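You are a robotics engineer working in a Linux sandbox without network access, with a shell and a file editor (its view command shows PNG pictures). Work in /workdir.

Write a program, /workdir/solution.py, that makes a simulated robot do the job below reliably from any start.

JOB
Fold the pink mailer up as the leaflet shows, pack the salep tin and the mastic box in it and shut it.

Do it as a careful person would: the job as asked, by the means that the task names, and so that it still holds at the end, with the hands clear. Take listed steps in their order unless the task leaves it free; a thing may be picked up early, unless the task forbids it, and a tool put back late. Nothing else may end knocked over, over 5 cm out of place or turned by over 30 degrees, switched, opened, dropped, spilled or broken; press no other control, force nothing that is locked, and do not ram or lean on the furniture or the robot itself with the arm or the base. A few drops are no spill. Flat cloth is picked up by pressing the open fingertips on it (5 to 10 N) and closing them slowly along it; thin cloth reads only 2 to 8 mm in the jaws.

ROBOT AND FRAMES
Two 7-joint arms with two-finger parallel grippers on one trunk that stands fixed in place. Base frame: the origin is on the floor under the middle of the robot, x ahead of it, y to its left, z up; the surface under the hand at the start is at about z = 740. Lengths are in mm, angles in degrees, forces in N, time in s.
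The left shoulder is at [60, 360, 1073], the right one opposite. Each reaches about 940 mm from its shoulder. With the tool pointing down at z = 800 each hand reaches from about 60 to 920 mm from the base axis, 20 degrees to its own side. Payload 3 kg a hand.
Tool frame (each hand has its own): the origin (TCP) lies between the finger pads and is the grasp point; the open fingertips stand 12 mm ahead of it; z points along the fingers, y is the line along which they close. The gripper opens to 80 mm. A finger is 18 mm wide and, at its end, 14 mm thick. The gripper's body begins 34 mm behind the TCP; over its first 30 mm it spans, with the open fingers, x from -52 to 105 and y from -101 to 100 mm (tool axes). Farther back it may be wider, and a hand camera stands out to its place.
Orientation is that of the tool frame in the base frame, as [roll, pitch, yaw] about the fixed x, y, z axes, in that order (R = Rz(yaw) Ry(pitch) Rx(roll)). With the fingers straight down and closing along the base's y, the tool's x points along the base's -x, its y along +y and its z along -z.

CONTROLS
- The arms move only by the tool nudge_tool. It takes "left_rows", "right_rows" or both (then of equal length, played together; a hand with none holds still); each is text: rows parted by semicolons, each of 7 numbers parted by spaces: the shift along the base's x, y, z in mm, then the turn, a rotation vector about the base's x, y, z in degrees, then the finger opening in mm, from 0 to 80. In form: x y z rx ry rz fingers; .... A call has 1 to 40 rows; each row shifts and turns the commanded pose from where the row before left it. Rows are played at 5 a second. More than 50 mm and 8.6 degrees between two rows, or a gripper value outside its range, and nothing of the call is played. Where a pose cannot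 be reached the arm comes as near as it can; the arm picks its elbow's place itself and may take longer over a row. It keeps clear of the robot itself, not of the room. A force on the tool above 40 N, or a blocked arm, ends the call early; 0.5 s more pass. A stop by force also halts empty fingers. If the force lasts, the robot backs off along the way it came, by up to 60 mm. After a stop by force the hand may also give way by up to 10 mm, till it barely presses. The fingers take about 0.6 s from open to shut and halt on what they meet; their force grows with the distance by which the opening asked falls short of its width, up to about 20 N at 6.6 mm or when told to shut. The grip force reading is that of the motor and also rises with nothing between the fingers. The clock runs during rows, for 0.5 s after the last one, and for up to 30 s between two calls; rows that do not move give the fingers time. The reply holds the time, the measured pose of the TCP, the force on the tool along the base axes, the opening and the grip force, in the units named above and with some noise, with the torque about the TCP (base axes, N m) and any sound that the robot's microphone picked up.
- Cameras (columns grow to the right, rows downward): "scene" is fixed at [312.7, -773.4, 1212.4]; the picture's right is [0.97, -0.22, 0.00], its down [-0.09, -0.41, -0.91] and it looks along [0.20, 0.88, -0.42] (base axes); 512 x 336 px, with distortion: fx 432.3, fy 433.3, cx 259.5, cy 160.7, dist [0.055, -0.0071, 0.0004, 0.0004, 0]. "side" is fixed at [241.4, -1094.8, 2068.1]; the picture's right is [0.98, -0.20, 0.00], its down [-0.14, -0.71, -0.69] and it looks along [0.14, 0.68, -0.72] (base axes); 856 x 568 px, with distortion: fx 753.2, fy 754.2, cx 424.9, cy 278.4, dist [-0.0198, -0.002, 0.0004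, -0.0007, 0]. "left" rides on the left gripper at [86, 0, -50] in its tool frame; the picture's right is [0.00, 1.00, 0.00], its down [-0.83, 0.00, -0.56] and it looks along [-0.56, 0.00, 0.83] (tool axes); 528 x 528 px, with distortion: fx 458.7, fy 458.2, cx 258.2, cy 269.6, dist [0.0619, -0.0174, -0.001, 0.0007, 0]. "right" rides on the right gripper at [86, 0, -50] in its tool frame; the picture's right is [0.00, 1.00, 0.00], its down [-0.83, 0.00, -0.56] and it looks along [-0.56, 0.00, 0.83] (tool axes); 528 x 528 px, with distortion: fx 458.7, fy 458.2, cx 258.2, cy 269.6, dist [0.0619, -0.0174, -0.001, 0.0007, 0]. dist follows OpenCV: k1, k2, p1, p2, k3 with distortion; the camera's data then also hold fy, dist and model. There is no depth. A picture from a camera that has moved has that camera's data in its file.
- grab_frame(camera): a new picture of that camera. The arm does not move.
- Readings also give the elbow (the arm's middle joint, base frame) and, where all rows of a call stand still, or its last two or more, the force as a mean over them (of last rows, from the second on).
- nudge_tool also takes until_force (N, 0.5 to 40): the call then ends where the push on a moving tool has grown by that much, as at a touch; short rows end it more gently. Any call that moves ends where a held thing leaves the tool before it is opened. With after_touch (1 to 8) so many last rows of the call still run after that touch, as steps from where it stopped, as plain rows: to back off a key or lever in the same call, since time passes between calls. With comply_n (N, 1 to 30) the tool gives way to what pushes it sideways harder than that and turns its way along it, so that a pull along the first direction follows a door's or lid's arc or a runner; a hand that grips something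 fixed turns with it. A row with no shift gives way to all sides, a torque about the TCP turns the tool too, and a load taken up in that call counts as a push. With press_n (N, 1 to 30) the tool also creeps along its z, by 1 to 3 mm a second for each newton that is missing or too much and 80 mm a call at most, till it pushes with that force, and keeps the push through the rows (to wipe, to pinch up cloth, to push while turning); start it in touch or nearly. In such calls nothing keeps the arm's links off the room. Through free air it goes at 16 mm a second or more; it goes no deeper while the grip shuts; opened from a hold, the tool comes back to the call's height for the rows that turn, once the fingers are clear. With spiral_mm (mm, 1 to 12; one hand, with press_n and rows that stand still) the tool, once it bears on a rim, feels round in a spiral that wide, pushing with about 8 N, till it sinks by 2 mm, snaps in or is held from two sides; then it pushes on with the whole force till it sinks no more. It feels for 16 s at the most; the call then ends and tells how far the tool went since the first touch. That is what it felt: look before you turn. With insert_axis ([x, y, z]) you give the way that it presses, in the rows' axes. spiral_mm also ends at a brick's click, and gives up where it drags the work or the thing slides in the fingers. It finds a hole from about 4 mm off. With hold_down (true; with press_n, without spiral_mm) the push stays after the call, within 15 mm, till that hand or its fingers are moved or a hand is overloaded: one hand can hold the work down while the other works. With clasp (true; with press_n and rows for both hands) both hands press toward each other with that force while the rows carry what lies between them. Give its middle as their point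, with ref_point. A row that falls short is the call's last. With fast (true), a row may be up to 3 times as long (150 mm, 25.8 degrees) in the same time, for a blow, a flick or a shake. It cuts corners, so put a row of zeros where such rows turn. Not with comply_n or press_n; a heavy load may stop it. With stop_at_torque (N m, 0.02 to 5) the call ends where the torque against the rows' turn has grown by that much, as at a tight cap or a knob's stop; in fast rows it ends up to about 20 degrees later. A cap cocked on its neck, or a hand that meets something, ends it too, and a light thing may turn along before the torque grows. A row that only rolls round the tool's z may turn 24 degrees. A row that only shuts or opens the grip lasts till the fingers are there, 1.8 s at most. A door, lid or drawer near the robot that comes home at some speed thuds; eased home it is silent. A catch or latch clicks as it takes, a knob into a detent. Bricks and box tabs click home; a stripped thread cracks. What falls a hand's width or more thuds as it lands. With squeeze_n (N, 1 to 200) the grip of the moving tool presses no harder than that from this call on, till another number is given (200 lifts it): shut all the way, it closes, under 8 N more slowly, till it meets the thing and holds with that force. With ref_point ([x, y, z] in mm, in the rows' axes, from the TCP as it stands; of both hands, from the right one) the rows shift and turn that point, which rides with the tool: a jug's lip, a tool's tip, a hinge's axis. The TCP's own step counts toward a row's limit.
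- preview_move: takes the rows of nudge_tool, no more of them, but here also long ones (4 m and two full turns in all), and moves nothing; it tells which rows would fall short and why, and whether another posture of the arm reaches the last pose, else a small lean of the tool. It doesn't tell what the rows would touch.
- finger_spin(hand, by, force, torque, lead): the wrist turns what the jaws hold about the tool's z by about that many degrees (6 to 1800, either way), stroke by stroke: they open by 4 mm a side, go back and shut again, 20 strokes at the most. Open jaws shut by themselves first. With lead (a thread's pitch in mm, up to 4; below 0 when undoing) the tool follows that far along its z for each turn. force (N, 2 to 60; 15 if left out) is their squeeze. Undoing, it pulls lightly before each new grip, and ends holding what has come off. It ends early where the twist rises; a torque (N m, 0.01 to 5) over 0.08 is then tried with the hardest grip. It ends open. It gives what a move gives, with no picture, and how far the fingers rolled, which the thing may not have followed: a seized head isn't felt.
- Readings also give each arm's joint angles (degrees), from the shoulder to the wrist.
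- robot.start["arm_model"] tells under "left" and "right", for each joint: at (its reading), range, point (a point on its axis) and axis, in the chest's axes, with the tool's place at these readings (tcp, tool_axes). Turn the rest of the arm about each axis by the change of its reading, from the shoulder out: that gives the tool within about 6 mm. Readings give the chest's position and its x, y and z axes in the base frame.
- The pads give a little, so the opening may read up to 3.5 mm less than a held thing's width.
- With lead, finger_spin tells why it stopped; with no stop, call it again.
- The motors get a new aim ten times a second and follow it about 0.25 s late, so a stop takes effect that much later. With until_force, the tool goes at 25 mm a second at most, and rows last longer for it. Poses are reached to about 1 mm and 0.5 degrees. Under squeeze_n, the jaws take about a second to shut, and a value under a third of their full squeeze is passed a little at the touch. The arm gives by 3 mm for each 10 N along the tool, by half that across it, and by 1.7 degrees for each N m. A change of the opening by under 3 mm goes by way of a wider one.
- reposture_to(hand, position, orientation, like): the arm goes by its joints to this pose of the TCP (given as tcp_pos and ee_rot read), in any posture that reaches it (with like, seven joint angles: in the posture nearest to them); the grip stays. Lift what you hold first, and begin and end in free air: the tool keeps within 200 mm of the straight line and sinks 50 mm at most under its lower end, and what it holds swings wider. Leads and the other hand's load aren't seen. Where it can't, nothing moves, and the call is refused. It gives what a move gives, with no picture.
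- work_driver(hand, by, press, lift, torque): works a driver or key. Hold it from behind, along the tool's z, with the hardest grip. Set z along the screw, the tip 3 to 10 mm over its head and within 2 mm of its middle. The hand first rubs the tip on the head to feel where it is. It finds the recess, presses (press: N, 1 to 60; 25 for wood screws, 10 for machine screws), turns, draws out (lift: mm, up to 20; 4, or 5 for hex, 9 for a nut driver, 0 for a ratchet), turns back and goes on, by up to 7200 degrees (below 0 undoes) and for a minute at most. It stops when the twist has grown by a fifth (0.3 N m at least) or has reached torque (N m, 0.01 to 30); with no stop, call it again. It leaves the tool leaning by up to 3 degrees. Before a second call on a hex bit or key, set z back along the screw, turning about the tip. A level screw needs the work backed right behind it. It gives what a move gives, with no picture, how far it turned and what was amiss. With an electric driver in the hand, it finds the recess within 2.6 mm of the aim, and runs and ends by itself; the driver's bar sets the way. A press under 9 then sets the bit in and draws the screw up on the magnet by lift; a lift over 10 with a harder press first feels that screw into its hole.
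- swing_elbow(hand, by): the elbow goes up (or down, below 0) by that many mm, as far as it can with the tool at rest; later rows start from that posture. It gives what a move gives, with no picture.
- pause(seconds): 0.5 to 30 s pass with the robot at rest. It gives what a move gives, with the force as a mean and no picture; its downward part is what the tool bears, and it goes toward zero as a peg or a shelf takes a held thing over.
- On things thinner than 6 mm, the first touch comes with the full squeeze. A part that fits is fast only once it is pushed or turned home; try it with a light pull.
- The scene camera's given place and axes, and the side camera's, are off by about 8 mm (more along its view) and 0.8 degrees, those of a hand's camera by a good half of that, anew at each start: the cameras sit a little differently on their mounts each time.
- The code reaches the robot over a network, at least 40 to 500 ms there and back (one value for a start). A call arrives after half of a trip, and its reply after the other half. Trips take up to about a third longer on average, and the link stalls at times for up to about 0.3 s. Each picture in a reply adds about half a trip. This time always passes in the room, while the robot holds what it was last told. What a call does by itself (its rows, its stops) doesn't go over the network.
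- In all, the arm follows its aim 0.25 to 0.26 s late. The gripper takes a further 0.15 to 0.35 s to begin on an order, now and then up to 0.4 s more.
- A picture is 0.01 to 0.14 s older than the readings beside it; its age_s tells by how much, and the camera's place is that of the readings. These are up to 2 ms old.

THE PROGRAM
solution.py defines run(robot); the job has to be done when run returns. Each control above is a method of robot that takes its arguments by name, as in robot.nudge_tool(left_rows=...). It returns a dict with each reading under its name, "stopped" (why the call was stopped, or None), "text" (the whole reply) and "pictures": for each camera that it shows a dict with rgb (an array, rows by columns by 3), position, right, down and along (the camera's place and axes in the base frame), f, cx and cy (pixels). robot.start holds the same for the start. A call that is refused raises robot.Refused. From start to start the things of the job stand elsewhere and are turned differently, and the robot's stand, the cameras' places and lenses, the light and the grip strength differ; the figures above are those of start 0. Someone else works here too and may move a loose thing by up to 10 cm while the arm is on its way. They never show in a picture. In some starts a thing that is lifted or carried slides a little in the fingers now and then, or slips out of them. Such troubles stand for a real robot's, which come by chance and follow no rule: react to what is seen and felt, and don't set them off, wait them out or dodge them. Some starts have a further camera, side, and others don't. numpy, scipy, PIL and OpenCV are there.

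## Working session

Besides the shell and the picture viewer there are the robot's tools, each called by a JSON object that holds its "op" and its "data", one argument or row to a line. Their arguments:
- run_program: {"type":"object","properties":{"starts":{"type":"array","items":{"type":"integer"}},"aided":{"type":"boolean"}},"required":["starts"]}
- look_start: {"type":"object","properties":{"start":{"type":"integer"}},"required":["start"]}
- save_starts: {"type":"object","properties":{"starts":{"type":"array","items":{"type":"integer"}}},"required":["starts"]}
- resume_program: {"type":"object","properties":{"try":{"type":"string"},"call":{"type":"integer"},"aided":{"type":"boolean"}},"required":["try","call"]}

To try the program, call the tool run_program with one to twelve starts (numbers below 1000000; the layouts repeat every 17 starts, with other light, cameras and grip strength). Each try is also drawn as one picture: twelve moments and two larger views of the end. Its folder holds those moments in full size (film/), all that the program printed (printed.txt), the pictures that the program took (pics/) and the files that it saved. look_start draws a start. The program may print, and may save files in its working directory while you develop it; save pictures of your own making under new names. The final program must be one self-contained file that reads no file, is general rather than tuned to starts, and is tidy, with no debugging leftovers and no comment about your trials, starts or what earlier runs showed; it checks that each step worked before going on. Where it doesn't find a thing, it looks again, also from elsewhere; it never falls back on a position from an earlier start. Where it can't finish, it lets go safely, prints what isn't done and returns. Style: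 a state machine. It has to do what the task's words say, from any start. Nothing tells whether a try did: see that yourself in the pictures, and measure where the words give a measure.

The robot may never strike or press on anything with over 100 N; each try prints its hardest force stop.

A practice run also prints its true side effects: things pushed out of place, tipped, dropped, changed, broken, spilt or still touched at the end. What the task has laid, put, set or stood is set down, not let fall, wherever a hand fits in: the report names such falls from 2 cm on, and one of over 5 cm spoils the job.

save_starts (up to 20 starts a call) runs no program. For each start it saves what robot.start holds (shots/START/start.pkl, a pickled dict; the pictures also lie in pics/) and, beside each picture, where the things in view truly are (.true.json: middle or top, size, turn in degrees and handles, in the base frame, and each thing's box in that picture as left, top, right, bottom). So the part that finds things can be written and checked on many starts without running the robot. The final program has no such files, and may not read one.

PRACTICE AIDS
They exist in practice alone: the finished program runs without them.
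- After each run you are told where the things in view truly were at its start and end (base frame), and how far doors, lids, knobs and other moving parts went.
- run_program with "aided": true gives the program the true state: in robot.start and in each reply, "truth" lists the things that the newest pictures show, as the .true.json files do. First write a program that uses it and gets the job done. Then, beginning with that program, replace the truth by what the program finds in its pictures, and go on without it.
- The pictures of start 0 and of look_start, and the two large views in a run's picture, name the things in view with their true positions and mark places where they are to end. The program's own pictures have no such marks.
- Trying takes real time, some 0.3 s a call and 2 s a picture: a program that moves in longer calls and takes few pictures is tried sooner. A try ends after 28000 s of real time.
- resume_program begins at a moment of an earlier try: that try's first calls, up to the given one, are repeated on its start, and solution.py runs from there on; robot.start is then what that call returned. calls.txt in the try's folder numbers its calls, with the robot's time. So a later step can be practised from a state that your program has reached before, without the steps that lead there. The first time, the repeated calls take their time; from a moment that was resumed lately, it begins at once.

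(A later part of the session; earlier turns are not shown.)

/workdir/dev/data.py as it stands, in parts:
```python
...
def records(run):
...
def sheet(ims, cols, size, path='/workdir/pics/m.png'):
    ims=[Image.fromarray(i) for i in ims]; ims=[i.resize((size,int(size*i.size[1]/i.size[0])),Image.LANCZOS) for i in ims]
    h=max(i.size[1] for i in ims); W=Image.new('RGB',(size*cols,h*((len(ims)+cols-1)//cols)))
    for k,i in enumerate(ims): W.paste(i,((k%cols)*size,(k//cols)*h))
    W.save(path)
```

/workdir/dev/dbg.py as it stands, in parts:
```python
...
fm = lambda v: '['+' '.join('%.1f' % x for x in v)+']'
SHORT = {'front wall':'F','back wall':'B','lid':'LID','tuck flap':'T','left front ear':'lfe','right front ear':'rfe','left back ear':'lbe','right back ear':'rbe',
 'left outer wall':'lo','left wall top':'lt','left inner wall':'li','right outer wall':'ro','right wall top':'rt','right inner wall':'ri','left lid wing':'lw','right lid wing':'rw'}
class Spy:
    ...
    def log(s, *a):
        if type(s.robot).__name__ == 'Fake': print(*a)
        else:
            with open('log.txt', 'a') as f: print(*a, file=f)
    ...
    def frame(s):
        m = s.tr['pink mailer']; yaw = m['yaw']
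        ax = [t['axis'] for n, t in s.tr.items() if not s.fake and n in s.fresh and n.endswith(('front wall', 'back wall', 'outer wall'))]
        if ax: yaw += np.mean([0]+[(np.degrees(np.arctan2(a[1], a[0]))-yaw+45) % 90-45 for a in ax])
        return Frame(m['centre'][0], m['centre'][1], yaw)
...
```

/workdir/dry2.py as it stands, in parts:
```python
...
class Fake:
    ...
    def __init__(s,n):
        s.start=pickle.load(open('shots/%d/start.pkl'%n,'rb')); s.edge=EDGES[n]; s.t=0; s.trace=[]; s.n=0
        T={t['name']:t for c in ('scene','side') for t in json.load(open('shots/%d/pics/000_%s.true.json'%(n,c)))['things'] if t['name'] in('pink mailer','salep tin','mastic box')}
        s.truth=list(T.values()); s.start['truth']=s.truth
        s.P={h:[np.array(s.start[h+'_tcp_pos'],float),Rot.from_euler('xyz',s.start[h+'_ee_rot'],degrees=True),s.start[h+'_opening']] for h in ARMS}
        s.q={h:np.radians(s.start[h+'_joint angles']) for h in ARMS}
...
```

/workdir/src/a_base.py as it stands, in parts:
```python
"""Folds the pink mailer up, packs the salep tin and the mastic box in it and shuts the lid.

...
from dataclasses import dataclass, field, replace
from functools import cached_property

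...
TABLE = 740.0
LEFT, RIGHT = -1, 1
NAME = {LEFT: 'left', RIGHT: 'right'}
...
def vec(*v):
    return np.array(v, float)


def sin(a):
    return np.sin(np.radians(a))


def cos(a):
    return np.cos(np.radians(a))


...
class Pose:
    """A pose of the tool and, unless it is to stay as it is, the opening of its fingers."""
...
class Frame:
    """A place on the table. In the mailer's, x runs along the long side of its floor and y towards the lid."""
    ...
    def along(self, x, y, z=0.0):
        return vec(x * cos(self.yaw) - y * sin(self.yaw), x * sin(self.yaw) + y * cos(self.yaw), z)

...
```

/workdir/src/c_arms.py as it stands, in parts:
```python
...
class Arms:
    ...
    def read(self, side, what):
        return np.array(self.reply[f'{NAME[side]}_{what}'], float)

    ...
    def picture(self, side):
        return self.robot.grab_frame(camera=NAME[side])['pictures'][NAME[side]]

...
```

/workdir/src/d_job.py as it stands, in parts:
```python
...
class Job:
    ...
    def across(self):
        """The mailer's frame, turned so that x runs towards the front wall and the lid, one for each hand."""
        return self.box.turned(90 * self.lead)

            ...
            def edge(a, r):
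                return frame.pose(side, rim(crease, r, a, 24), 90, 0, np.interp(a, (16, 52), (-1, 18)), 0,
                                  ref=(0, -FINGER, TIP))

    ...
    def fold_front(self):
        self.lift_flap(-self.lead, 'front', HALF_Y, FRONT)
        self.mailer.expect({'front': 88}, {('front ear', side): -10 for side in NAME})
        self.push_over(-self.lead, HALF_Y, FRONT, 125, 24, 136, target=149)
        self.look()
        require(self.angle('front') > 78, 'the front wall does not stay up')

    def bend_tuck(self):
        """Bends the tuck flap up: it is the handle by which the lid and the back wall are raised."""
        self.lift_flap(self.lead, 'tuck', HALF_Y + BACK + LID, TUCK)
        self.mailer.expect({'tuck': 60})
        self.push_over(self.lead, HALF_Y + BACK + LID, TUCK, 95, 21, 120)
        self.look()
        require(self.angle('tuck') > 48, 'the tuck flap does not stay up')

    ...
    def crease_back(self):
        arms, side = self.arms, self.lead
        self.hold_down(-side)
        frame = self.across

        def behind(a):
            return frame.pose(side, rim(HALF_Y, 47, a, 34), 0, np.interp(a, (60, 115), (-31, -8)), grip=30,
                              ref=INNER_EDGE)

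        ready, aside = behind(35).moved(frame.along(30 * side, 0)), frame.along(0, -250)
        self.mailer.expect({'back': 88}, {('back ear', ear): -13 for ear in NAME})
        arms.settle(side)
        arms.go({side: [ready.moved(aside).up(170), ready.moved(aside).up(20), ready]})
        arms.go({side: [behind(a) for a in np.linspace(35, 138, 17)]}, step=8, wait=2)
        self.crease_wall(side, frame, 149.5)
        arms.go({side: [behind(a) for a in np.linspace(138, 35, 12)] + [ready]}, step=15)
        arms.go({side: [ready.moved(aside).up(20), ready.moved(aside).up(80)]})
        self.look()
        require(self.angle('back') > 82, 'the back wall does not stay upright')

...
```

View /workdir/pics/h.png

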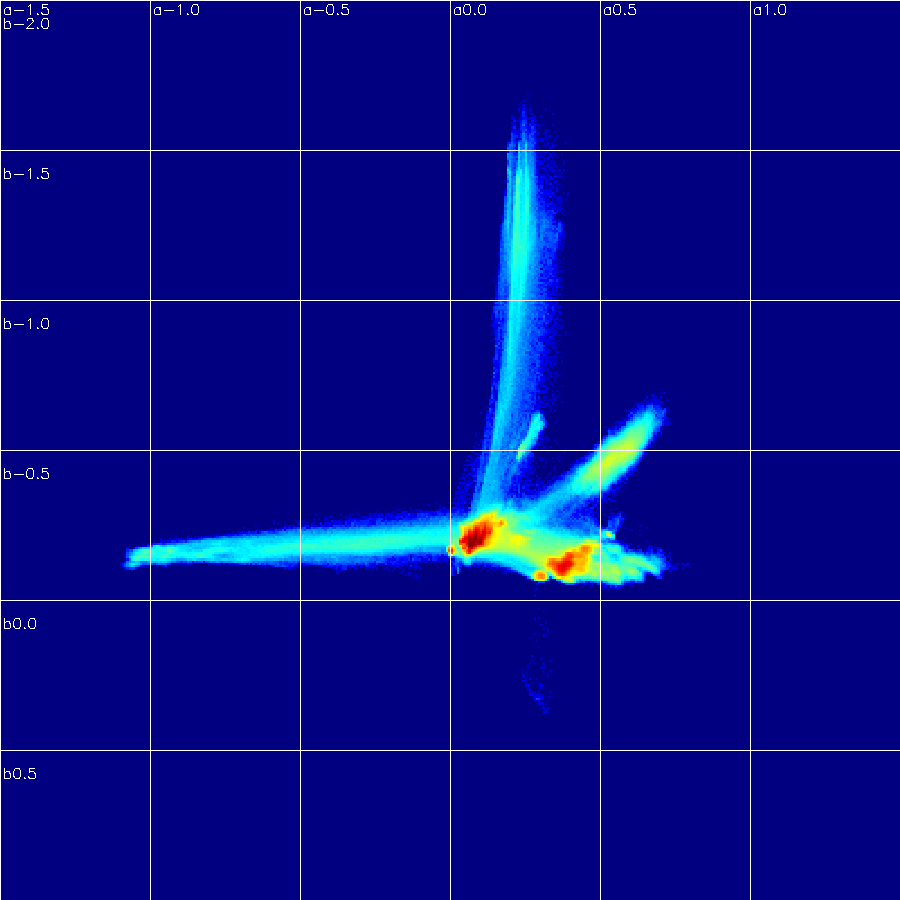

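```bash
cd /workdir; cat > src/b_model.py <<'EOF'
# ---------------------------------------------------------------------------------------------- the things

CARD = 3.0
SKIN = CARD / 2
HALF_X, HALF_Y = 88.3, 56.6
FRONT, BACK, LID, TUCK = 57.6, 57.8, 109.8, 51.3
SIDE, ROLL, STRIP = 58.1, 6.7, 120.2
EAR_X, WING_X = 85.0, 77.0
ITEM_HEIGHT = 17.0
GRIP_HEIGHT = 17.0


def rotation(axis, angle):
    return cv2.Rodrigues(np.radians(angle) * axis)[0]


class Part:
    """A flat piece of a thing: its outline as it lies on the table, and the crease by which it hangs on its parent."""

    def __init__(self, outline, parent=None, crease=(0, 0)):
        self.outline = np.array(outline, np.float32)
        if cv2.contourArea(self.outline, True) < 0:
            self.outline = self.outline[::-1].copy()
        self.parent = parent
        self.crease = vec(*crease, 0)
        self.axis = np.cross(np.sign(self.crease), (0, 0, 1))
        self.corner = self.outline.min(0) - 2
        self.raster = np.zeros(np.ceil(2 * (self.outline.max(0) + 2 - self.corner)).astype(int)[::-1], np.uint8)
        cv2.fillPoly(self.raster, [np.round(2 * (self.outline - self.corner)).astype(np.int32)], 1)

    def contains(self, points):
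        column, row = np.clip(np.round(2 * (points - self.corner)), 0, np.array(self.raster.shape[::-1]) - 1).astype(int).T
        return self.raster[row, column] > 0

    def border(self):
        """Points along the outline, each with its outward direction."""
        for a, b in zip(self.outline, np.roll(self.outline, -1, 0)):
            length = np.linalg.norm(b - a)
            n = round(length / 4)
            for i in range(n):
                yield *(a + (b - a) * (i + 0.5) / n), 0, (b - a)[1] / length, (a - b)[0] / length, 0


class Thing:
    """A thing made of parts, and what is known of its place and of the angles of its creases."""

    def __init__(self, name, tint, thickness, parts):
        self.name, self.tint, self.thickness, self.parts = name, tint, thickness, parts
        self.width = np.ptp(parts['floor'].outline[:, 1])
        self.frame, self.floor = None, 0.0
        self.angles = {hinge: 0.0 for hinge in list(parts)[1:]}
        self.loose, self.hints = {}, {}
        border = np.array([(i, *point) for i, part in enumerate(parts.values()) for point in part.border()])
        self.owner, self.border, self.outward = border[:, 0].astype(int), border[:, 1:4], border[:, 4:]
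        self.fluted = (np.abs(self.outward[:, 1]) > 0.72) & (thickness == CARD)

    @property
    def side(self):
        return LEFT if self.frame.y > 0 else RIGHT

    @property
    def flat_corners(self):
        return cv2.convexHull(np.vstack([part.outline for part in self.parts.values()]))[:, 0]

    @property
    def state(self):
        return vec(self.frame.x, self.frame.y, self.frame.yaw, *self.angles.values())

    def adopt(self, state):
        self.frame = Frame(*state[:3])
        self.angles = dict(zip(self.angles, state[3:]))
        self.loose, self.hints = {}, {}

    def expect(self, loose, hints=None):
        """Notes the angles that some creases are about to be folded to, and where others will go along with that."""
        self.loose, self.hints = loose, hints or {}

    def placed(self, state):
        """The rotation and the shift that bring each part from its flat outline to its place."""
        places = {'floor': (rotation(vec(0, 0, 1), state[2]), vec(*state[:2], TABLE + self.floor + self.thickness / 2))}
        for hinge, angle in zip(self.angles, state[3:]):
            part = self.parts[hinge]
            R, t = places[part.parent]
            turned = R @ rotation(part.axis, angle)
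            places[hinge] = turned, t + (R - turned) @ part.crease
        return tuple(np.array(column) for column in zip(*places.values()))


def both_sides(*right_half):
    return list(right_half) + [(-x, y) for x, y in right_half[::-1]]


def make_mailer():
    front, lid, tuck = -HALF_Y - FRONT, HALF_Y + BACK, HALF_Y + BACK + LID
    roll, end = HALF_X + SIDE, HALF_X + STRIP
    notch = [(11 * sin(a), front + 11 * cos(a)) for a in range(90, 0, -30)]
    rounding = [(49.3 + 23 * cos(a), tuck + TUCK - 23 + 23 * sin(a)) for a in np.linspace(0, 90, 6)]
    parts = {'floor': Part(both_sides((HALF_X, -HALF_Y), (HALF_X, HALF_Y))),
             'front': Part(both_sides((EAR_X, -HALF_Y), (EAR_X, front), *notch), 'floor', (0, -HALF_Y)),
             'back': Part(both_sides((EAR_X, HALF_Y), (EAR_X, lid)), 'floor', (0, HALF_Y)),
             'lid': Part(both_sides((WING_X, lid), (WING_X, tuck)), 'back', (0, lid)),
             'tuck': Part(both_sides((72.3, tuck), *rounding), 'lid', (0, tuck))}
    ear = np.array([(EAR_X, 58.7), (134, 58.7), (137, 62), (137, 96), (113, 110), (EAR_X, 112)])
    wing = np.array([(WING_X, 117.5), (92, 122), (110, 139), (125.8, 164), (125.8, 201), (WING_X, 217)])
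    inner = [(roll + ROLL, 53.3), (end, 50.3), (end, 39), (end + 2.8, 39), (end + 2.8, 20), (end, 20)]
    for side in NAME:
        def strip(*far_half):
            return [(side * x, y) for x, y in far_half] + [(side * x, -y) for x, y in far_half[::-1]]

        parts.update({
            ('front ear', side): Part(ear * (side, -1), 'front', (side * EAR_X, 0)),
            ('back ear', side): Part(ear * (side, 1), 'back', (side * EAR_X, 0)),
            ('wing', side): Part(wing * (side, 1), 'lid', (side * WING_X, 0)),
            ('outer', side): Part(strip((HALF_X, 57.5), (roll, 57.5)), 'floor', (side * HALF_X, 0)),
            ('top', side): Part(strip((roll, 53.5), (roll + ROLL, 53.3)), ('outer', side), (side * roll, 0)),
            ('inner', side): Part(strip(*inner), ('top', side), (side * (roll + ROLL), 0))})
    return Thing('pink mailer', 'pink', CARD, parts)


def make_item(name, tint, length, width):
    return Thing(name, tint, ITEM_HEIGHT, {'floor': Part(both_sides((length / 2, -width / 2), (length / 2, width / 2)))})


# ---------------------------------------------------------------------------------------------- eyes

COARSE = 4
FINGER_BOX = ((-12, 12), (0, 28), (-34, 13))
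HAND_BOXES = (((-25, 25), (-105, 105), (-100, -32)), ((-56, 108), (-22, 22), (-100, -44)), ((-50, 50), (-60, 60), (-260, -100)))


def disc(size):
    return cv2.getStructuringElement(cv2.MORPH_ELLIPSE, (size, size))


def grown(mask, size):
    return cv2.dilate(mask.astype(np.uint8), disc(size)) > 0


def sample(image, points):
    points = points.astype(np.float32).reshape(len(points), -1, 2)
    return cv2.remap(image, points[..., 0], points[..., 1], cv2.INTER_LINEAR)


class View:
    """A picture of a hand camera, freed of distortion and sorted into the colours of the three things."""

    def __init__(self, side, picture, hands):
        self.side, self.hands = side, hands
        self.focal, self.centre = vec(picture['f'], picture['fy']), vec(picture['cx'], picture['cy'])
        self.given = np.array([picture[axis] for axis in ('right', 'down', 'along')]).T, np.array(picture['position'])
        self.axes, self.position = self.given
        K = np.array([[picture['f'], 0, picture['cx']], [0, picture['fy'], picture['cy']], [0, 0, 1]])
        rgb, dist = np.asarray(picture['rgb'], np.float32), np.array(picture['dist'], float)
        self.in_picture = cv2.undistort(np.ones(rgb.shape[:2], np.float32), K, dist) > 0.99
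        red, green, blue = cv2.split(np.log(cv2.GaussianBlur(cv2.undistort(rgb, K, dist), (0, 0), 0.7) + 8))
        r, b = red - green, blue - green
        self.colours = {'pink': (r > 0.22) & (r + 1.5 * b > -0.02) & (b < 0.05),
                        'teal': (r < -0.2) & (b < 0), 'yellow': (b < -0.66) & (r < 0.5)}
        self.maps = {}

    def mounted(self, offset):
        """The camera's axes and position if it sits turned and shifted by offset from where it is said to be."""
        axes, position = self.given
        return axes @ cv2.Rodrigues(np.radians(offset[:3]))[0], position + axes @ offset[3:]

    def project(self, points, camera=None):
        axes, position = camera or (self.axes, self.position)
        seen = (points - position) @ axes
        return self.centre + self.focal * seen[..., :2] / np.maximum(seen[..., 2:], 10)

    def rays(self, pixels):
        return np.insert((pixels - self.centre) / self.focal, 2, 1, axis=-1) @ self.axes.T

    def on_table(self, pixel, height):
        ray = self.rays(pixel)
        return self.position + ray * (TABLE + height - self.position[2]) / min(ray[2], -0.1)

    def paint(self, canvas, points, scale=1):
        corners = np.clip((self.project(points) + 0.5) / scale - 0.5, -2000, 2000)
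        cv2.fillConvexPoly(canvas, cv2.convexHull((16 * corners).astype(np.int32)), 1, shift=4)

    @cached_property
    def free(self):
        """Where the picture is not hidden by a hand."""
        hidden = np.zeros(self.in_picture.shape, np.uint8)
        for side, hand in self.hands.items():
            finger = np.array(list(product(*FINGER_BOX))) + (0, hand.grip / 2, 0)
            others = [np.array(list(product(*box))) for box in HAND_BOXES] if side != self.side else []
            for corners in [finger, finger * (1, -1, 1)] + others:
                self.paint(hidden, hand.p + hand.R.apply(corners))
        return ~grown((hidden > 0) | ~self.in_picture, 7)

    def map(self, tint):
        """The picture as +1 on the colour and -1 off it, where that can be told, and the same at a small size."""
        if tint not in self.maps:
            mask, known = self.colours[tint].astype(np.uint8), self.free
            if tint == 'pink':
                known = known & ~grown(self.colours['teal'] | self.colours['yellow'], 9)
            else:
                mask = cv2.morphologyEx(cv2.morphologyEx(mask, cv2.MORPH_OPEN, disc(2)), cv2.MORPH_CLOSE, disc(9))
                for contour in cv2.findContours(mask, cv2.RETR_EXTERNAL, cv2.CHAIN_APPROX_SIMPLE)[0]:
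                    cv2.fillConvexPoly(mask, cv2.convexHull(contour), 1)
            signed = (2.0 * mask - 1).astype(np.float32)
            small = cv2.resize(np.where(known, signed, mask).astype(np.float32), None, fx=1 / COARSE, fy=1 / COARSE,
                               interpolation=cv2.INTER_AREA)
            self.maps[tint] = cv2.GaussianBlur(signed, (0, 0), 0.8), known.astype(np.float32), small
        return self.maps[tint]


class Edges:
    """The points of a thing's border at which a view should show its colour end, and where it does."""

    def __init__(self, thing, state, view, reach):
        self.view = view
        R, t = thing.placed(state)
        owner, border, outward = thing.owner, thing.border, thing.outward
        eye = np.einsum('kji,kj->ki', R, view.position - t)
        sight = eye[owner] - border
        cut_shows = (sight * outward).sum(1) > 0
        face = np.outer(np.sign(sight[:, 2]), (0, 0, thing.thickness / 2))
        self.owner, self.local = owner, border + np.where((cut_shows & ~thing.fluted)[:, None], -face, face)

        def pixels_of(local):
            return view.project(np.einsum('nij,nj->ni', R[owner], local) + t[owner])

        pixels = pixels_of(self.local)
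        normal = (pixels_of(self.local + np.cross(outward, (0, 0, 1))) - pixels)[:, ::-1] * (1, -1)
        normal /= np.linalg.norm(normal, axis=1, keepdims=True) + 1e-9
        normal *= np.sign(((pixels_of(self.local + outward) - pixels) * normal).sum(1))[:, None]
        band = np.where(thing.fluted & cut_shows, ((pixels_of(border - face) - pixels) * normal).sum(1), 0)

        rays, behind = view.rays(pixels + 4 * normal), np.full(len(owner), np.inf)
        for i, part in enumerate(thing.parts.values()):
            local = rays @ R[i]
            depth = -eye[i, 2] / (local[:, 2] + 1e-9)
            hit = (depth > 0) & (owner != i) & part.contains(eye[i, :2] + depth[:, None] * local[:, :2])
            behind = np.minimum(behind, np.where(hit, depth * np.linalg.norm(rays, axis=1), np.inf))
        distance = np.linalg.norm(sight, axis=1)
        signed, known, _ = view.map(thing.tint)
        shown = np.isinf(behind) | (band > 2) & (behind > distance + 10)
        shown &= (np.abs(sight[:, 2]) > 0.06 * distance) & (sample(known, pixels)[:, 0] > 0.9)
        self.expected = shown

        steps = np.arange(-reach, reach + 1)
        profile = sample(signed, pixels[:, None] + steps[:, None] * normal[:, None])
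        before, after = profile[:, :-1], profile[:, 1:]
        ends = np.where((before > 0) & (after <= 0), steps[:-1] + before / (np.abs(before - after) + 1e-9), np.inf)
        self.miss = ends[np.arange(len(ends)), np.abs(ends).argmin(1)]
        self.found = found = shown & np.isfinite(self.miss)
        self.pixels, self.normals = pixels, normal
        self.target = pixels[found] + self.miss[found, None] * normal[found]

    def misses(self, places, camera=None):
        (R, t), owner = places, self.owner[self.found]
        points = np.einsum('nij,nj->ni', R[owner], self.local[self.found]) + t[owner]
        return ((self.view.project(points, camera) - self.target) * self.normals[self.found]).sum(1)

    def agreeing(self, tolerance):
        return self.found & (np.abs(self.miss) < tolerance)


def cover(thing, state, views):
    """By how many small pixels the thing, in that state, covers more of its colour than of anything else."""
    lift = vec(0, 0, thing.thickness / 2)
    solids = []
    for part, R, t in zip(thing.parts.values(), *thing.placed(state)):
        middle = part.outline @ R[:, :2].T + t
        solids.append(np.vstack([middle + R @ lift, middle - R @ lift]) if thing.thickness > CARD else middle)
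    total = 0.0
    for view in views:
        small = view.map(thing.tint)[2]
        canvas = np.zeros(small.shape, np.float32)
        for solid in solids:
            view.paint(canvas, solid, COARSE)
        total += np.vdot(canvas, small)
    return total


def climb(score, state, indices, steps):
    """Changes one entry of the state at a time, by ever smaller steps, for as long as the score grows."""
    best = score(state)
    for step in steps:
        for _ in range(8):
            before = best
            for i, change in product(indices, (step, -step)):
                trial = state + np.eye(len(state))[i] * change / (2 if i == 2 else 1)
                value = score(trial)
                if value > best:
                    state, best = trial, value
            if best == before:
                break
    return state


def least_squares_step(misses, values, prior, spread):
    """One Gauss-Newton step that gives little weight to far misses and keeps the values near their prior."""
    now = misses(values)
    if len(now) < 10:
        return values
    slopes = np.array([misses(values + 0.01 * unit) - now for unit in np.eye(len(values))]).T / 0.01
    weights = 0.3 / (1 + (now / max(0.7, 1.5 * np.median(np.abs(now)))) ** 2)
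    matrix = slopes.T @ (slopes * weights[:, None]) + np.diag(spread ** -2.0)
    return values - np.linalg.solve(matrix, slopes.T @ (weights * now) + (values - prior) / spread ** 2)


class Eyes:
    """Fits the models of the things to views: first roughly by area, then finely by their edges."""

    def __init__(self):
        self.offsets = {side: np.zeros(6) for side in NAME}
        self.tolerance = 9.0

    def view(self, side, picture, hands):
        view = View(side, picture, hands)
        view.axes, view.position = view.mounted(self.offsets[side])
        return view

    def fit(self, thing, state, views, spread, reaches=(12, 8, 5, 4, 3)):
        free, prior, state = spread > 0, state, state.copy()
        for reach in reaches:
            edges = [Edges(thing, state, view, int(reach + self.tolerance - 2)) for view in views]

            def misses(values):
                state[free] = values
                places = thing.placed(state)
                return np.concatenate([edge.misses(places) for edge in edges])

            for _ in range(2):
                state[free] = least_squares_step(misses, state[free], prior[free], spread[free])
        return state

    def agreement(self, thing, state, views, of=slice(None)):
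        """How many of the border's points are where the views show them, and how many should be."""
        edges = [Edges(thing, state, view, int(self.tolerance) + 1) for view in views]
        return sum(e.agreeing(self.tolerance)[of].sum() for e in edges), sum(e.expected[of].sum() for e in edges)

    def accept(self, thing, state, views):
        agreeing, expected = self.agreement(thing, state, views)
        self.quality = agreeing, expected
        if agreeing < max(25, 0.6 * expected):
            return False
        thing.adopt(state)
        return True

    def find(self, thing, views):
        """Searches the views for a thing that lies flat, wherever it is."""
        thing.floor = 0.0
        flat, guesses = np.zeros(len(thing.angles)), []
        middle = thing.flat_corners.mean(0)
        for view in views:
            _, _, stats, centres = cv2.connectedComponentsWithStats((view.map(thing.tint)[2] > 0).astype(np.uint8))
            for k in np.argsort(-stats[1:, cv2.CC_STAT_AREA])[:2] + 1:
                spot = view.on_table(COARSE * (centres[k] + 0.5), thing.thickness)
                if stats[k, cv2.CC_STAT_AREA] > 20:
                    guesses += [vec(*(spot - Frame(0, 0, yaw).along(*middle))[:2], yaw, *flat)
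                                for yaw in range(0, 360 if thing.angles else 180, 30)]

        def score(state):
            return cover(thing, state, views)

        guesses = sorted((climb(score, guess, range(3), (30,)) for guess in guesses), key=score)[-4:]
        if not guesses:
            return False
        state = max((climb(score, guess, range(3), (16, 8, 4, 2)) for guess in guesses), key=score)
        state = self.fit(thing, state, views, vec(30, 30, 30, *flat))
        return self.accept(thing, state, views)

    def follow(self, thing, views):
        """Measures a thing that is near where it was, with the creases that have been worked on at any angle."""
        old = thing.state
        new = vec(*old[:3], *{**thing.angles, **thing.hints, **thing.loose}.values())
        loose = [3 + i for i, hinge in enumerate(thing.angles) if hinge in thing.loose]

        def score(state):
            return cover(thing, state, views) - 0.1 * np.abs(state - new).sum()

        state = climb(score, new, range(3), (16, 8, 4))
        if loose:
            state = max((vec(*state[:3], *(old + k * (new - old))[3:]) for k in np.linspace(0, 1, 6)), key=score)
        state = climb(score, state, [0, 1, 2] + loose, (12, 6, 3, 1.5))
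        R, t = thing.placed(state)
        lying = (R[1:, 2, 2] > cos(1)) & (t[1:, 2] < t[0, 2] + 1)
        spread = vec(30, 30, 30, *np.where(lying, 0, 2))
        spread[loose] = 10
        state = self.fit(thing, state, views, spread)
        return self.accept(thing, state, views)

    def calibrate(self, thing, views):
        """Fits the place of the flat blank together with the offsets of both cameras."""
        state = climb(lambda s: cover(thing, s, views), thing.state * (np.arange(len(thing.state)) < 3), range(3), (16, 8, 4, 2))
        values = prior = vec(*state[:3], *np.zeros(12))
        spread = vec(30, 30, 30, *[1, 1, 1, 6, 6, 6] * 2)
        for reach in (20, 16, 12, 8, 5, 4, 3):
            edges = [Edges(thing, state, view, reach) for view in views]

            def misses(values):
                state[:3] = values[:3]
                self.offsets = dict(zip(NAME, values[3:].reshape(2, 6)))
                places = thing.placed(state)
                return np.concatenate([e.misses(places, e.view.mounted(self.offsets[e.view.side])) for e in edges])

            for _ in range(2):
                values = least_squares_step(misses, values, prior, spread)
            misses(values)
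            for view in views:
                view.axes, view.position = view.mounted(self.offsets[view.side])
        self.tolerance = 2.0
        return self.accept(thing, state, views)


EOF
sed -i 's/^from functools import cached_property/from functools import cached_property\nfrom itertools import product/' src/a_base.py
cat > dev/ev.py <<'EOF'
"""Offline checks of the vision on recorded looks."""
import sys, time; sys.path.insert(0,'/workdir/dev')
from data import *
exec(open('/workdir/src/a_base.py').read()+open('/workdir/src/b_model.py').read())
SHORT = {'front wall':'F','back wall':'B','lid':'LID','tuck flap':'T','left front ear':'lfe','right front ear':'rfe','left back ear':'lbe','right back ear':'rbe',
 'left outer wall':'lo','left wall top':'lt','left inner wall':'li','right outer wall':'ro','right wall top':'rt','right inner wall':'ri','left lid wing':'lw','right lid wing':'rw'}
KEYS = {'F': 'front', 'B': 'back', 'LID': 'lid', 'T': 'tuck'}
for _k, _s in (('l', LEFT), ('r', RIGHT)):
    KEYS.update({_k+'fe': ('front ear', _s), _k+'be': ('back ear', _s), _k+'o': ('outer', _s), _k+'t': ('top', _s), _k+'i': ('inner', _s), _k+'w': ('wing', _s)})
def things(): return {t.name:t for t in (make_mailer(), make_item('salep tin','teal',95,56), make_item('mastic box','yellow',80,50))}
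def mkview(eyes, v):
    s=v['side']; hands={s:Pose(*v['pose'],grip=v['reply'][NAME[s]+'_opening']), -s:Pose(*v['other'],grip=v['reply'][NAME[-s]+'_opening'])}
    w=eyes.view(s,{**v['picture'],'rgb':rgb(v)},hands); p=v['picture']
    w.rgb=cv2.undistort(rgb(v),np.array([[p['f'],0,p['cx']],[0,p['fy'],p['cy']],[0,0,1]]),np.array(p['dist'])); return w
def truth(r):
    T={t['name']:t for v in r['views'] for t in v['truth']}; m=T.get(r['thing'])
    if not m: return None, {}
    yaw=m['yaw']; ax=[t['axis'] for n,t in T.items() if r['thing']=='pink mailer' and n.endswith(('front wall','back wall','outer wall'))]
    yaw+=np.mean([0]+[(np.degrees(np.arctan2(a[1],a[0]))-yaw+45)%90-45 for a in ax])
    return Frame(*m['centre'][:2],yaw), {k:T['pink mailer '+n]['now'] for n,k in SHORT.items() if 'pink mailer '+n in T and r['thing']=='pink mailer'}
def draw(thing, view, state=None, z=2, tol=2, tag=''):
    state=thing.state if state is None else state
    im=cv2.resize(np.where(view.free[...,None],view.rgb,view.rgb//2+np.uint8([0,0,60])),None,fx=z,fy=z,interpolation=cv2.INTER_CUBIC); e=Edges(thing,state,view,6)
    for p,x,a in zip(e.pixels,e.expected,e.agreeing(tol)):
        if x: cv2.circle(im,tuple(int(round(16*((c+.5)*z-.5))) for c in p),int(12*z),(0,255,0) if a else (0,0,255),-1,cv2.LINE_AA,4)
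    cv2.putText(im,tag,(5,18*z),0,.6*z,(0,0,255),z); return im
EOF
python3 - <<'EOF'
exec(open('/workdir/dev/ev.py').read())
ims=[]; store={}
for run in ('055_start15','055_start4','055_start2','055_start13'):
    R=records(run); r=[r for r in R if r['kind']=='calibrate'][0]; eyes=Eyes(); m=things()['pink mailer']; f,_=truth(r); m.frame=Frame(f.x+5,f.y-4,f.yaw+2)
    V=[mkview(eyes,v) for v in r['views']]; t=time.time(); ok=eyes.calibrate(m,V)
    print(run,ok,eyes.quality,'%.1fs'%(time.time()-t),np.round(m.state[:3]-[f.x,f.y,f.yaw],2),np.round(eyes.offsets[-1],2),np.round(eyes.offsets[1],2))
    if not ims: ims=[draw(m,v) for v in V]
sheet(ims[:4],2,900)
EOF
```

```text
055_start15 True (np.int64(1664), np.int64(1800)) 2.2s [ 0.3  -0.49  0.09] [-0.02  0.2  -0.37  2.22  4.26  3.57] [-0.41  0.4   0.13 -0.29  6.63  0.72]
055_start4 True (np.int64(1668), np.int64(1771)) 2.2s [-0.3   0.78  0.28] [ 0.52  0.56 -0.48  1.74  0.84  3.4 ] [-0.08  0.22 -0.34 -1.59 -3.06 -7.93]
055_start2 True (np.int64(1563), np.int64(1782)) 2.4s [-0.02 -0.45 -0.18] [ 0.24 -0.05  0.38 -1.83  7.84  2.94] [ 0.14 -0.52  0.27  5.81  2.51 -2.24]
055_start13 True (np.int64(1564), np.int64(1766)) 2.3s [ 0.79 -0.93 -0.07] [ 0.24  0.07 -0.13 -0.64 -0.05  0.22] [-0.02  0.03  0.55  5.89 -7.33  0.05]
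```

View /workdir/pics/m.png

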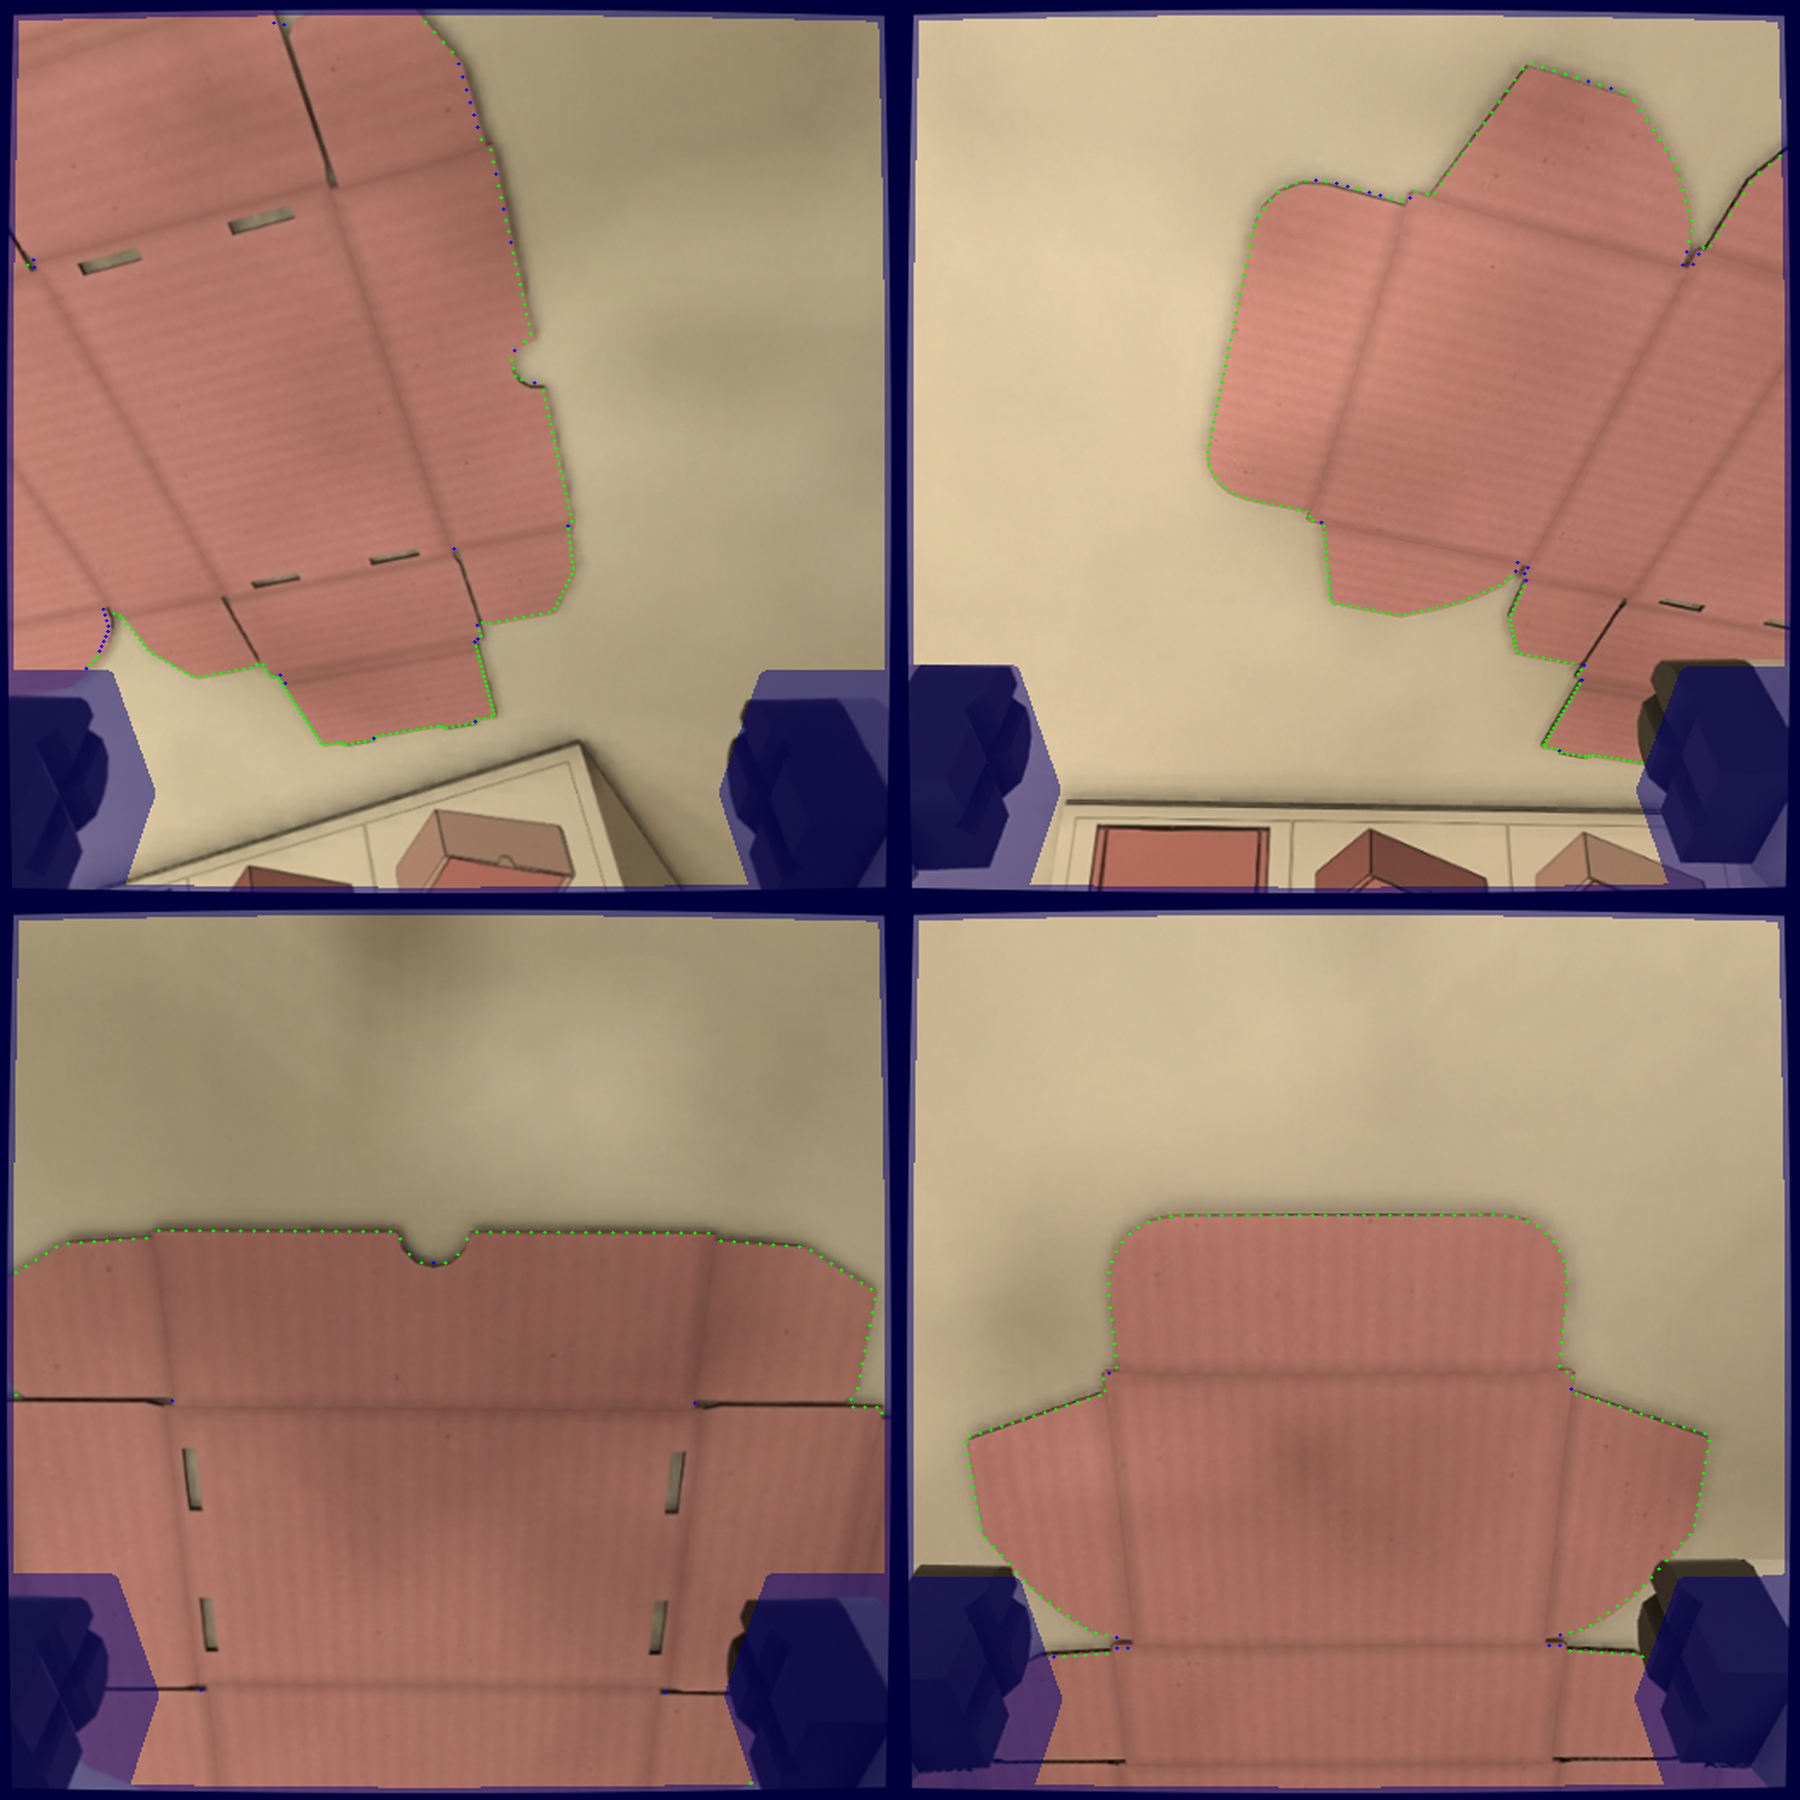

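```bash
cd /workdir; cat > dev/v1.py <<'EOF'
exec(open('/workdir/dev/ev.py').read())
from collections import defaultdict
D=defaultdict(lambda: ([],[])); acc=[]
for run in ('055_start15','055_start4','055_start2','055_start13'):
    R=records(run); r=[r for r in R if r['kind']=='calibrate'][0]; eyes=Eyes(); m=things()['pink mailer']; f,_=truth(r); m.frame=Frame(f.x+5,f.y-4,f.yaw+2)
    V=[mkview(eyes,v) for v in r['views']]; ok=eyes.calibrate(m,V)
    print(run,ok,eyes.quality,np.round(m.state[:3]-[f.x,f.y,f.yaw],2),np.round(eyes.offsets[-1],2),np.round(eyes.offsets[1],2))
    Rr,t=m.placed(m.state)
    for v in V:
        e=Edges(m,m.state,v,6); P=lambda l: v.project(np.einsum('nij,nj->ni',Rr[m.owner],l)+t[m.owner])
        sc=((P(e.local+m.outward)-e.pixels)*e.normals).sum(1); eye=(v.position-t[0])@Rr[0]; cs=((eye-m.border)*m.outward).sum(1)/(eye[2])
        for i in np.where(e.found)[0]:
            if cs[i]<0 or cs[i]>.25: D[(m.owner[i] if m.owner[i]<5 else 5+(m.owner[i]-5)%6,round(abs(m.outward[i,0]),2),round(m.outward[i,1],2))][int(cs[i]>0)].append((e.miss[i]/sc[i],abs(m.border[i,0]),m.border[i,1],cs[i]))
        s=5; X,Y=np.meshgrid(np.arange(0,220,1/s),np.arange(285,-125,-1/s))
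        for sx in (1,-1):
            uv=v.project(np.stack([sx*X,Y,X*0+1.5],-1)@Rr[0].T+t[0]).astype(np.float32)
            w=cv2.remap(v.free.astype(np.float32),uv[...,0],uv[...,1],1); im=cv2.remap(v.map('pink')[0],uv[...,0],uv[...,1],1)
            acc=[acc[0]+w*im,acc[1]+w] if acc else [w*im,w]
names=list(m.parts)
for k in sorted(D):
    a,b=[np.array(x).reshape(-1,4) for x in D[k]]
    if len(a)+len(b)>15: print(names[k[0]],k[1:],'at %.0f %.0f'%tuple(np.vstack([a,b])[:,1:3].mean(0)),' hidden: '+('%.2f (%d)'%(np.median(a[:,0]),len(a)) if len(a) else ''),' shows: '+('%.2f (%d) h=%.1f'%(np.median(b[:,0]),len(b),3*np.median(b[:,3])) if len(b) else ''))
im=cv2.cvtColor(((acc[0]/(acc[1]+1e-6)+1)*100+40).clip(0,255).astype(np.uint8),cv2.COLOR_GRAY2BGR)
for p in m.parts.values(): cv2.polylines(im,[np.round(16*s*((p.outline-(0,285))*(1,-1))).astype(np.int32)],True,(0,0,255),1,cv2.LINE_AA,4)
cv2.imwrite('pics/h.png',np.hstack([im[:1025,:750],im[1025:2050]]))
EOF
python3 dev/v1.py
```

```text
055_start15 True (np.int64(1664), np.int64(1800)) [ 0.3  -0.49  0.09] [-0.02  0.2  -0.37  2.22  4.26  3.57] [-0.41  0.4   0.13 -0.29  6.63  0.72]
055_start4 True (np.int64(1668), np.int64(1771)) [-0.3   0.78  0.28] [ 0.52  0.56 -0.48  1.74  0.84  3.4 ] [-0.08  0.22 -0.34 -1.59 -3.06 -7.93]
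055_start2 True (np.int64(1563), np.int64(1782)) [-0.02 -0.45 -0.18] [ 0.24 -0.05  0.38 -1.83  7.84  2.94] [ 0.14 -0.52  0.27  5.81  2.51 -2.24]
055_start13 True (np.int64(1564), np.int64(1766)) [ 0.79 -0.93 -0.07] [ 0.24  0.07 -0.13 -0.64 -0.05  0.22] [-0.02  0.03  0.55  5.89 -7.33  0.05]
front (np.float64(0.0), np.float64(-1.0)) at 45 -114  hidden: 0.27 (303)  shows: -0.65 (6) h=0.8
front (np.float64(0.71), np.float64(-0.71)) at 8 -107  hidden: 0.46 (16)  shows: -1.00 (9) h=1.2
front (np.float64(0.97), np.float64(-0.26)) at 10 -111  hidden: 0.19 (17)  shows: -2.09 (8) h=1.6
front (np.float64(1.0), np.float64(0.0)) at 85 -84  hidden: 1.88 (23)  shows: 
back (np.float64(1.0), np.float64(0.0)) at 85 110  hidden: 1.03 (16)  shows: 0.34 (3) h=0.9
lid (np.float64(0.0), np.float64(1.0)) at 75 224  hidden: -0.92 (8)  shows: 1.04 (18) h=1.2
lid (np.float64(1.0), np.float64(0.0)) at 77 220  hidden: 0.92 (71)  shows: 0.16 (8) h=0.9
tuck (np.float64(0.0), np.float64(1.0)) at 25 276  hidden: 0.08 (200)  shows: 
tuck (np.float64(0.16), np.float64(0.99)) at 53 275  hidden: 0.27 (34)  shows: 
tuck (np.float64(0.45), np.float64(0.89)) at 60 273  hidden: 0.14 (32)  shows: 
tuck (np.float64(0.71), np.float64(0.71)) at 65 269  hidden: 0.21 (56)  shows: -0.30 (6) h=0.8
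tuck (np.float64(0.89), np.float64(0.45)) at 70 263  hidden: 0.18 (62)  shows: -0.73 (16) h=0.8
tuck (np.float64(0.99), np.float64(0.16)) at 72 256  hidden: 0.02 (64)  shows: -0.93 (14) h=0.9
tuck (np.float64(1.0), np.float64(0.0)) at 72 238  hidden: -0.04 (224)  shows: -1.07 (42) h=0.8
('front ear', -1) (np.float64(0.07), np.float64(-1.0)) at 99 -111  hidden: 0.48 (112)  shows: 
('front ear', -1) (np.float64(0.5), np.float64(-0.86)) at 125 -103  hidden: 0.04 (198)  shows: 
('front ear', -1) (np.float64(0.74), np.float64(0.67)) at 136 -60  hidden: -1.10 (21)  shows: 
('front ear', -1) (np.float64(1.0), np.float64(0.0)) at 137 -79  hidden: 0.04 (228)  shows: 
('back ear', -1) (np.float64(0.07), np.float64(1.0)) at 99 111  hidden: -0.04 (112)  shows: 1.12 (209) h=1.9
('back ear', -1) (np.float64(0.5), np.float64(0.86)) at 124 103  hidden: 0.15 (128)  shows: 0.43 (77) h=1.5
('back ear', -1) (np.float64(1.0), np.float64(0.0)) at 137 79  hidden: 0.16 (256)  shows: 
('wing', -1) (np.float64(0.29), np.float64(-0.96)) at 88 121  hidden: 0.75 (76)  shows: 1.83 (33) h=1.9
('wing', -1) (np.float64(0.31), np.float64(0.95)) at 101 209  hidden: -0.32 (195)  shows: 0.13 (299) h=0.9
('wing', -1) (np.float64(0.69), np.float64(-0.73)) at 101 130  hidden: 0.79 (197)  shows: 1.26 (48) h=1.6
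('wing', -1) (np.float64(0.85), np.float64(-0.53)) at 118 151  hidden: 0.50 (232)  shows: -0.10 (42) h=0.8
('wing', -1) (np.float64(1.0), np.float64(0.0)) at 126 183  hidden: -0.19 (284)  shows: 
('outer', -1) (np.float64(0.0), np.float64(-1.0)) at 140 -58  hidden: 0.23 (24)  shows: 0.63 (41) h=1.2
('outer', -1) (np.float64(0.0), np.float64(1.0)) at 141 58  hidden: 0.24 (48)  shows: 1.09 (39) h=2.9
('outer', -1) (np.float64(1.0), np.float64(0.0)) at 146 -4  hidden: 0.68 (62)  shows: 
('top', -1) (np.float64(0.03), np.float64(-1.0)) at 150 -53  hidden: -0.30 (15)  shows: 0.77 (20) h=1.3
('top', -1) (np.float64(0.03), np.float64(1.0)) at 150 53  hidden: -0.14 (32)  shows: 1.82 (32) h=2.8
('top', -1) (np.float64(1.0), np.float64(0.0)) at 153 9  hidden: 4.05 (17)  shows: 
('inner', -1) (np.float64(0.0), np.float64(-1.0)) at 210 4  hidden: 0.87 (17)  shows: 0.42 (2) h=1.2
('inner', -1) (np.float64(0.0), np.float64(1.0)) at 210 13  hidden: 1.34 (16)  shows: 1.54 (2) h=3.1
('inner', -1) (np.float64(0.05), np.float64(-1.0)) at 168 -52  hidden: -0.19 (43)  shows: 0.32 (28) h=1.2
('inner', -1) (np.float64(0.05), np.float64(1.0)) at 180 52  hidden: 0.23 (205)  shows: 0.89 (222) h=2.6
('inner', -1) (np.float64(1.0), np.float64(0.0)) at 209 9  hidden: 0.91 (416)  shows: 0.18 (8) h=1.6
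```

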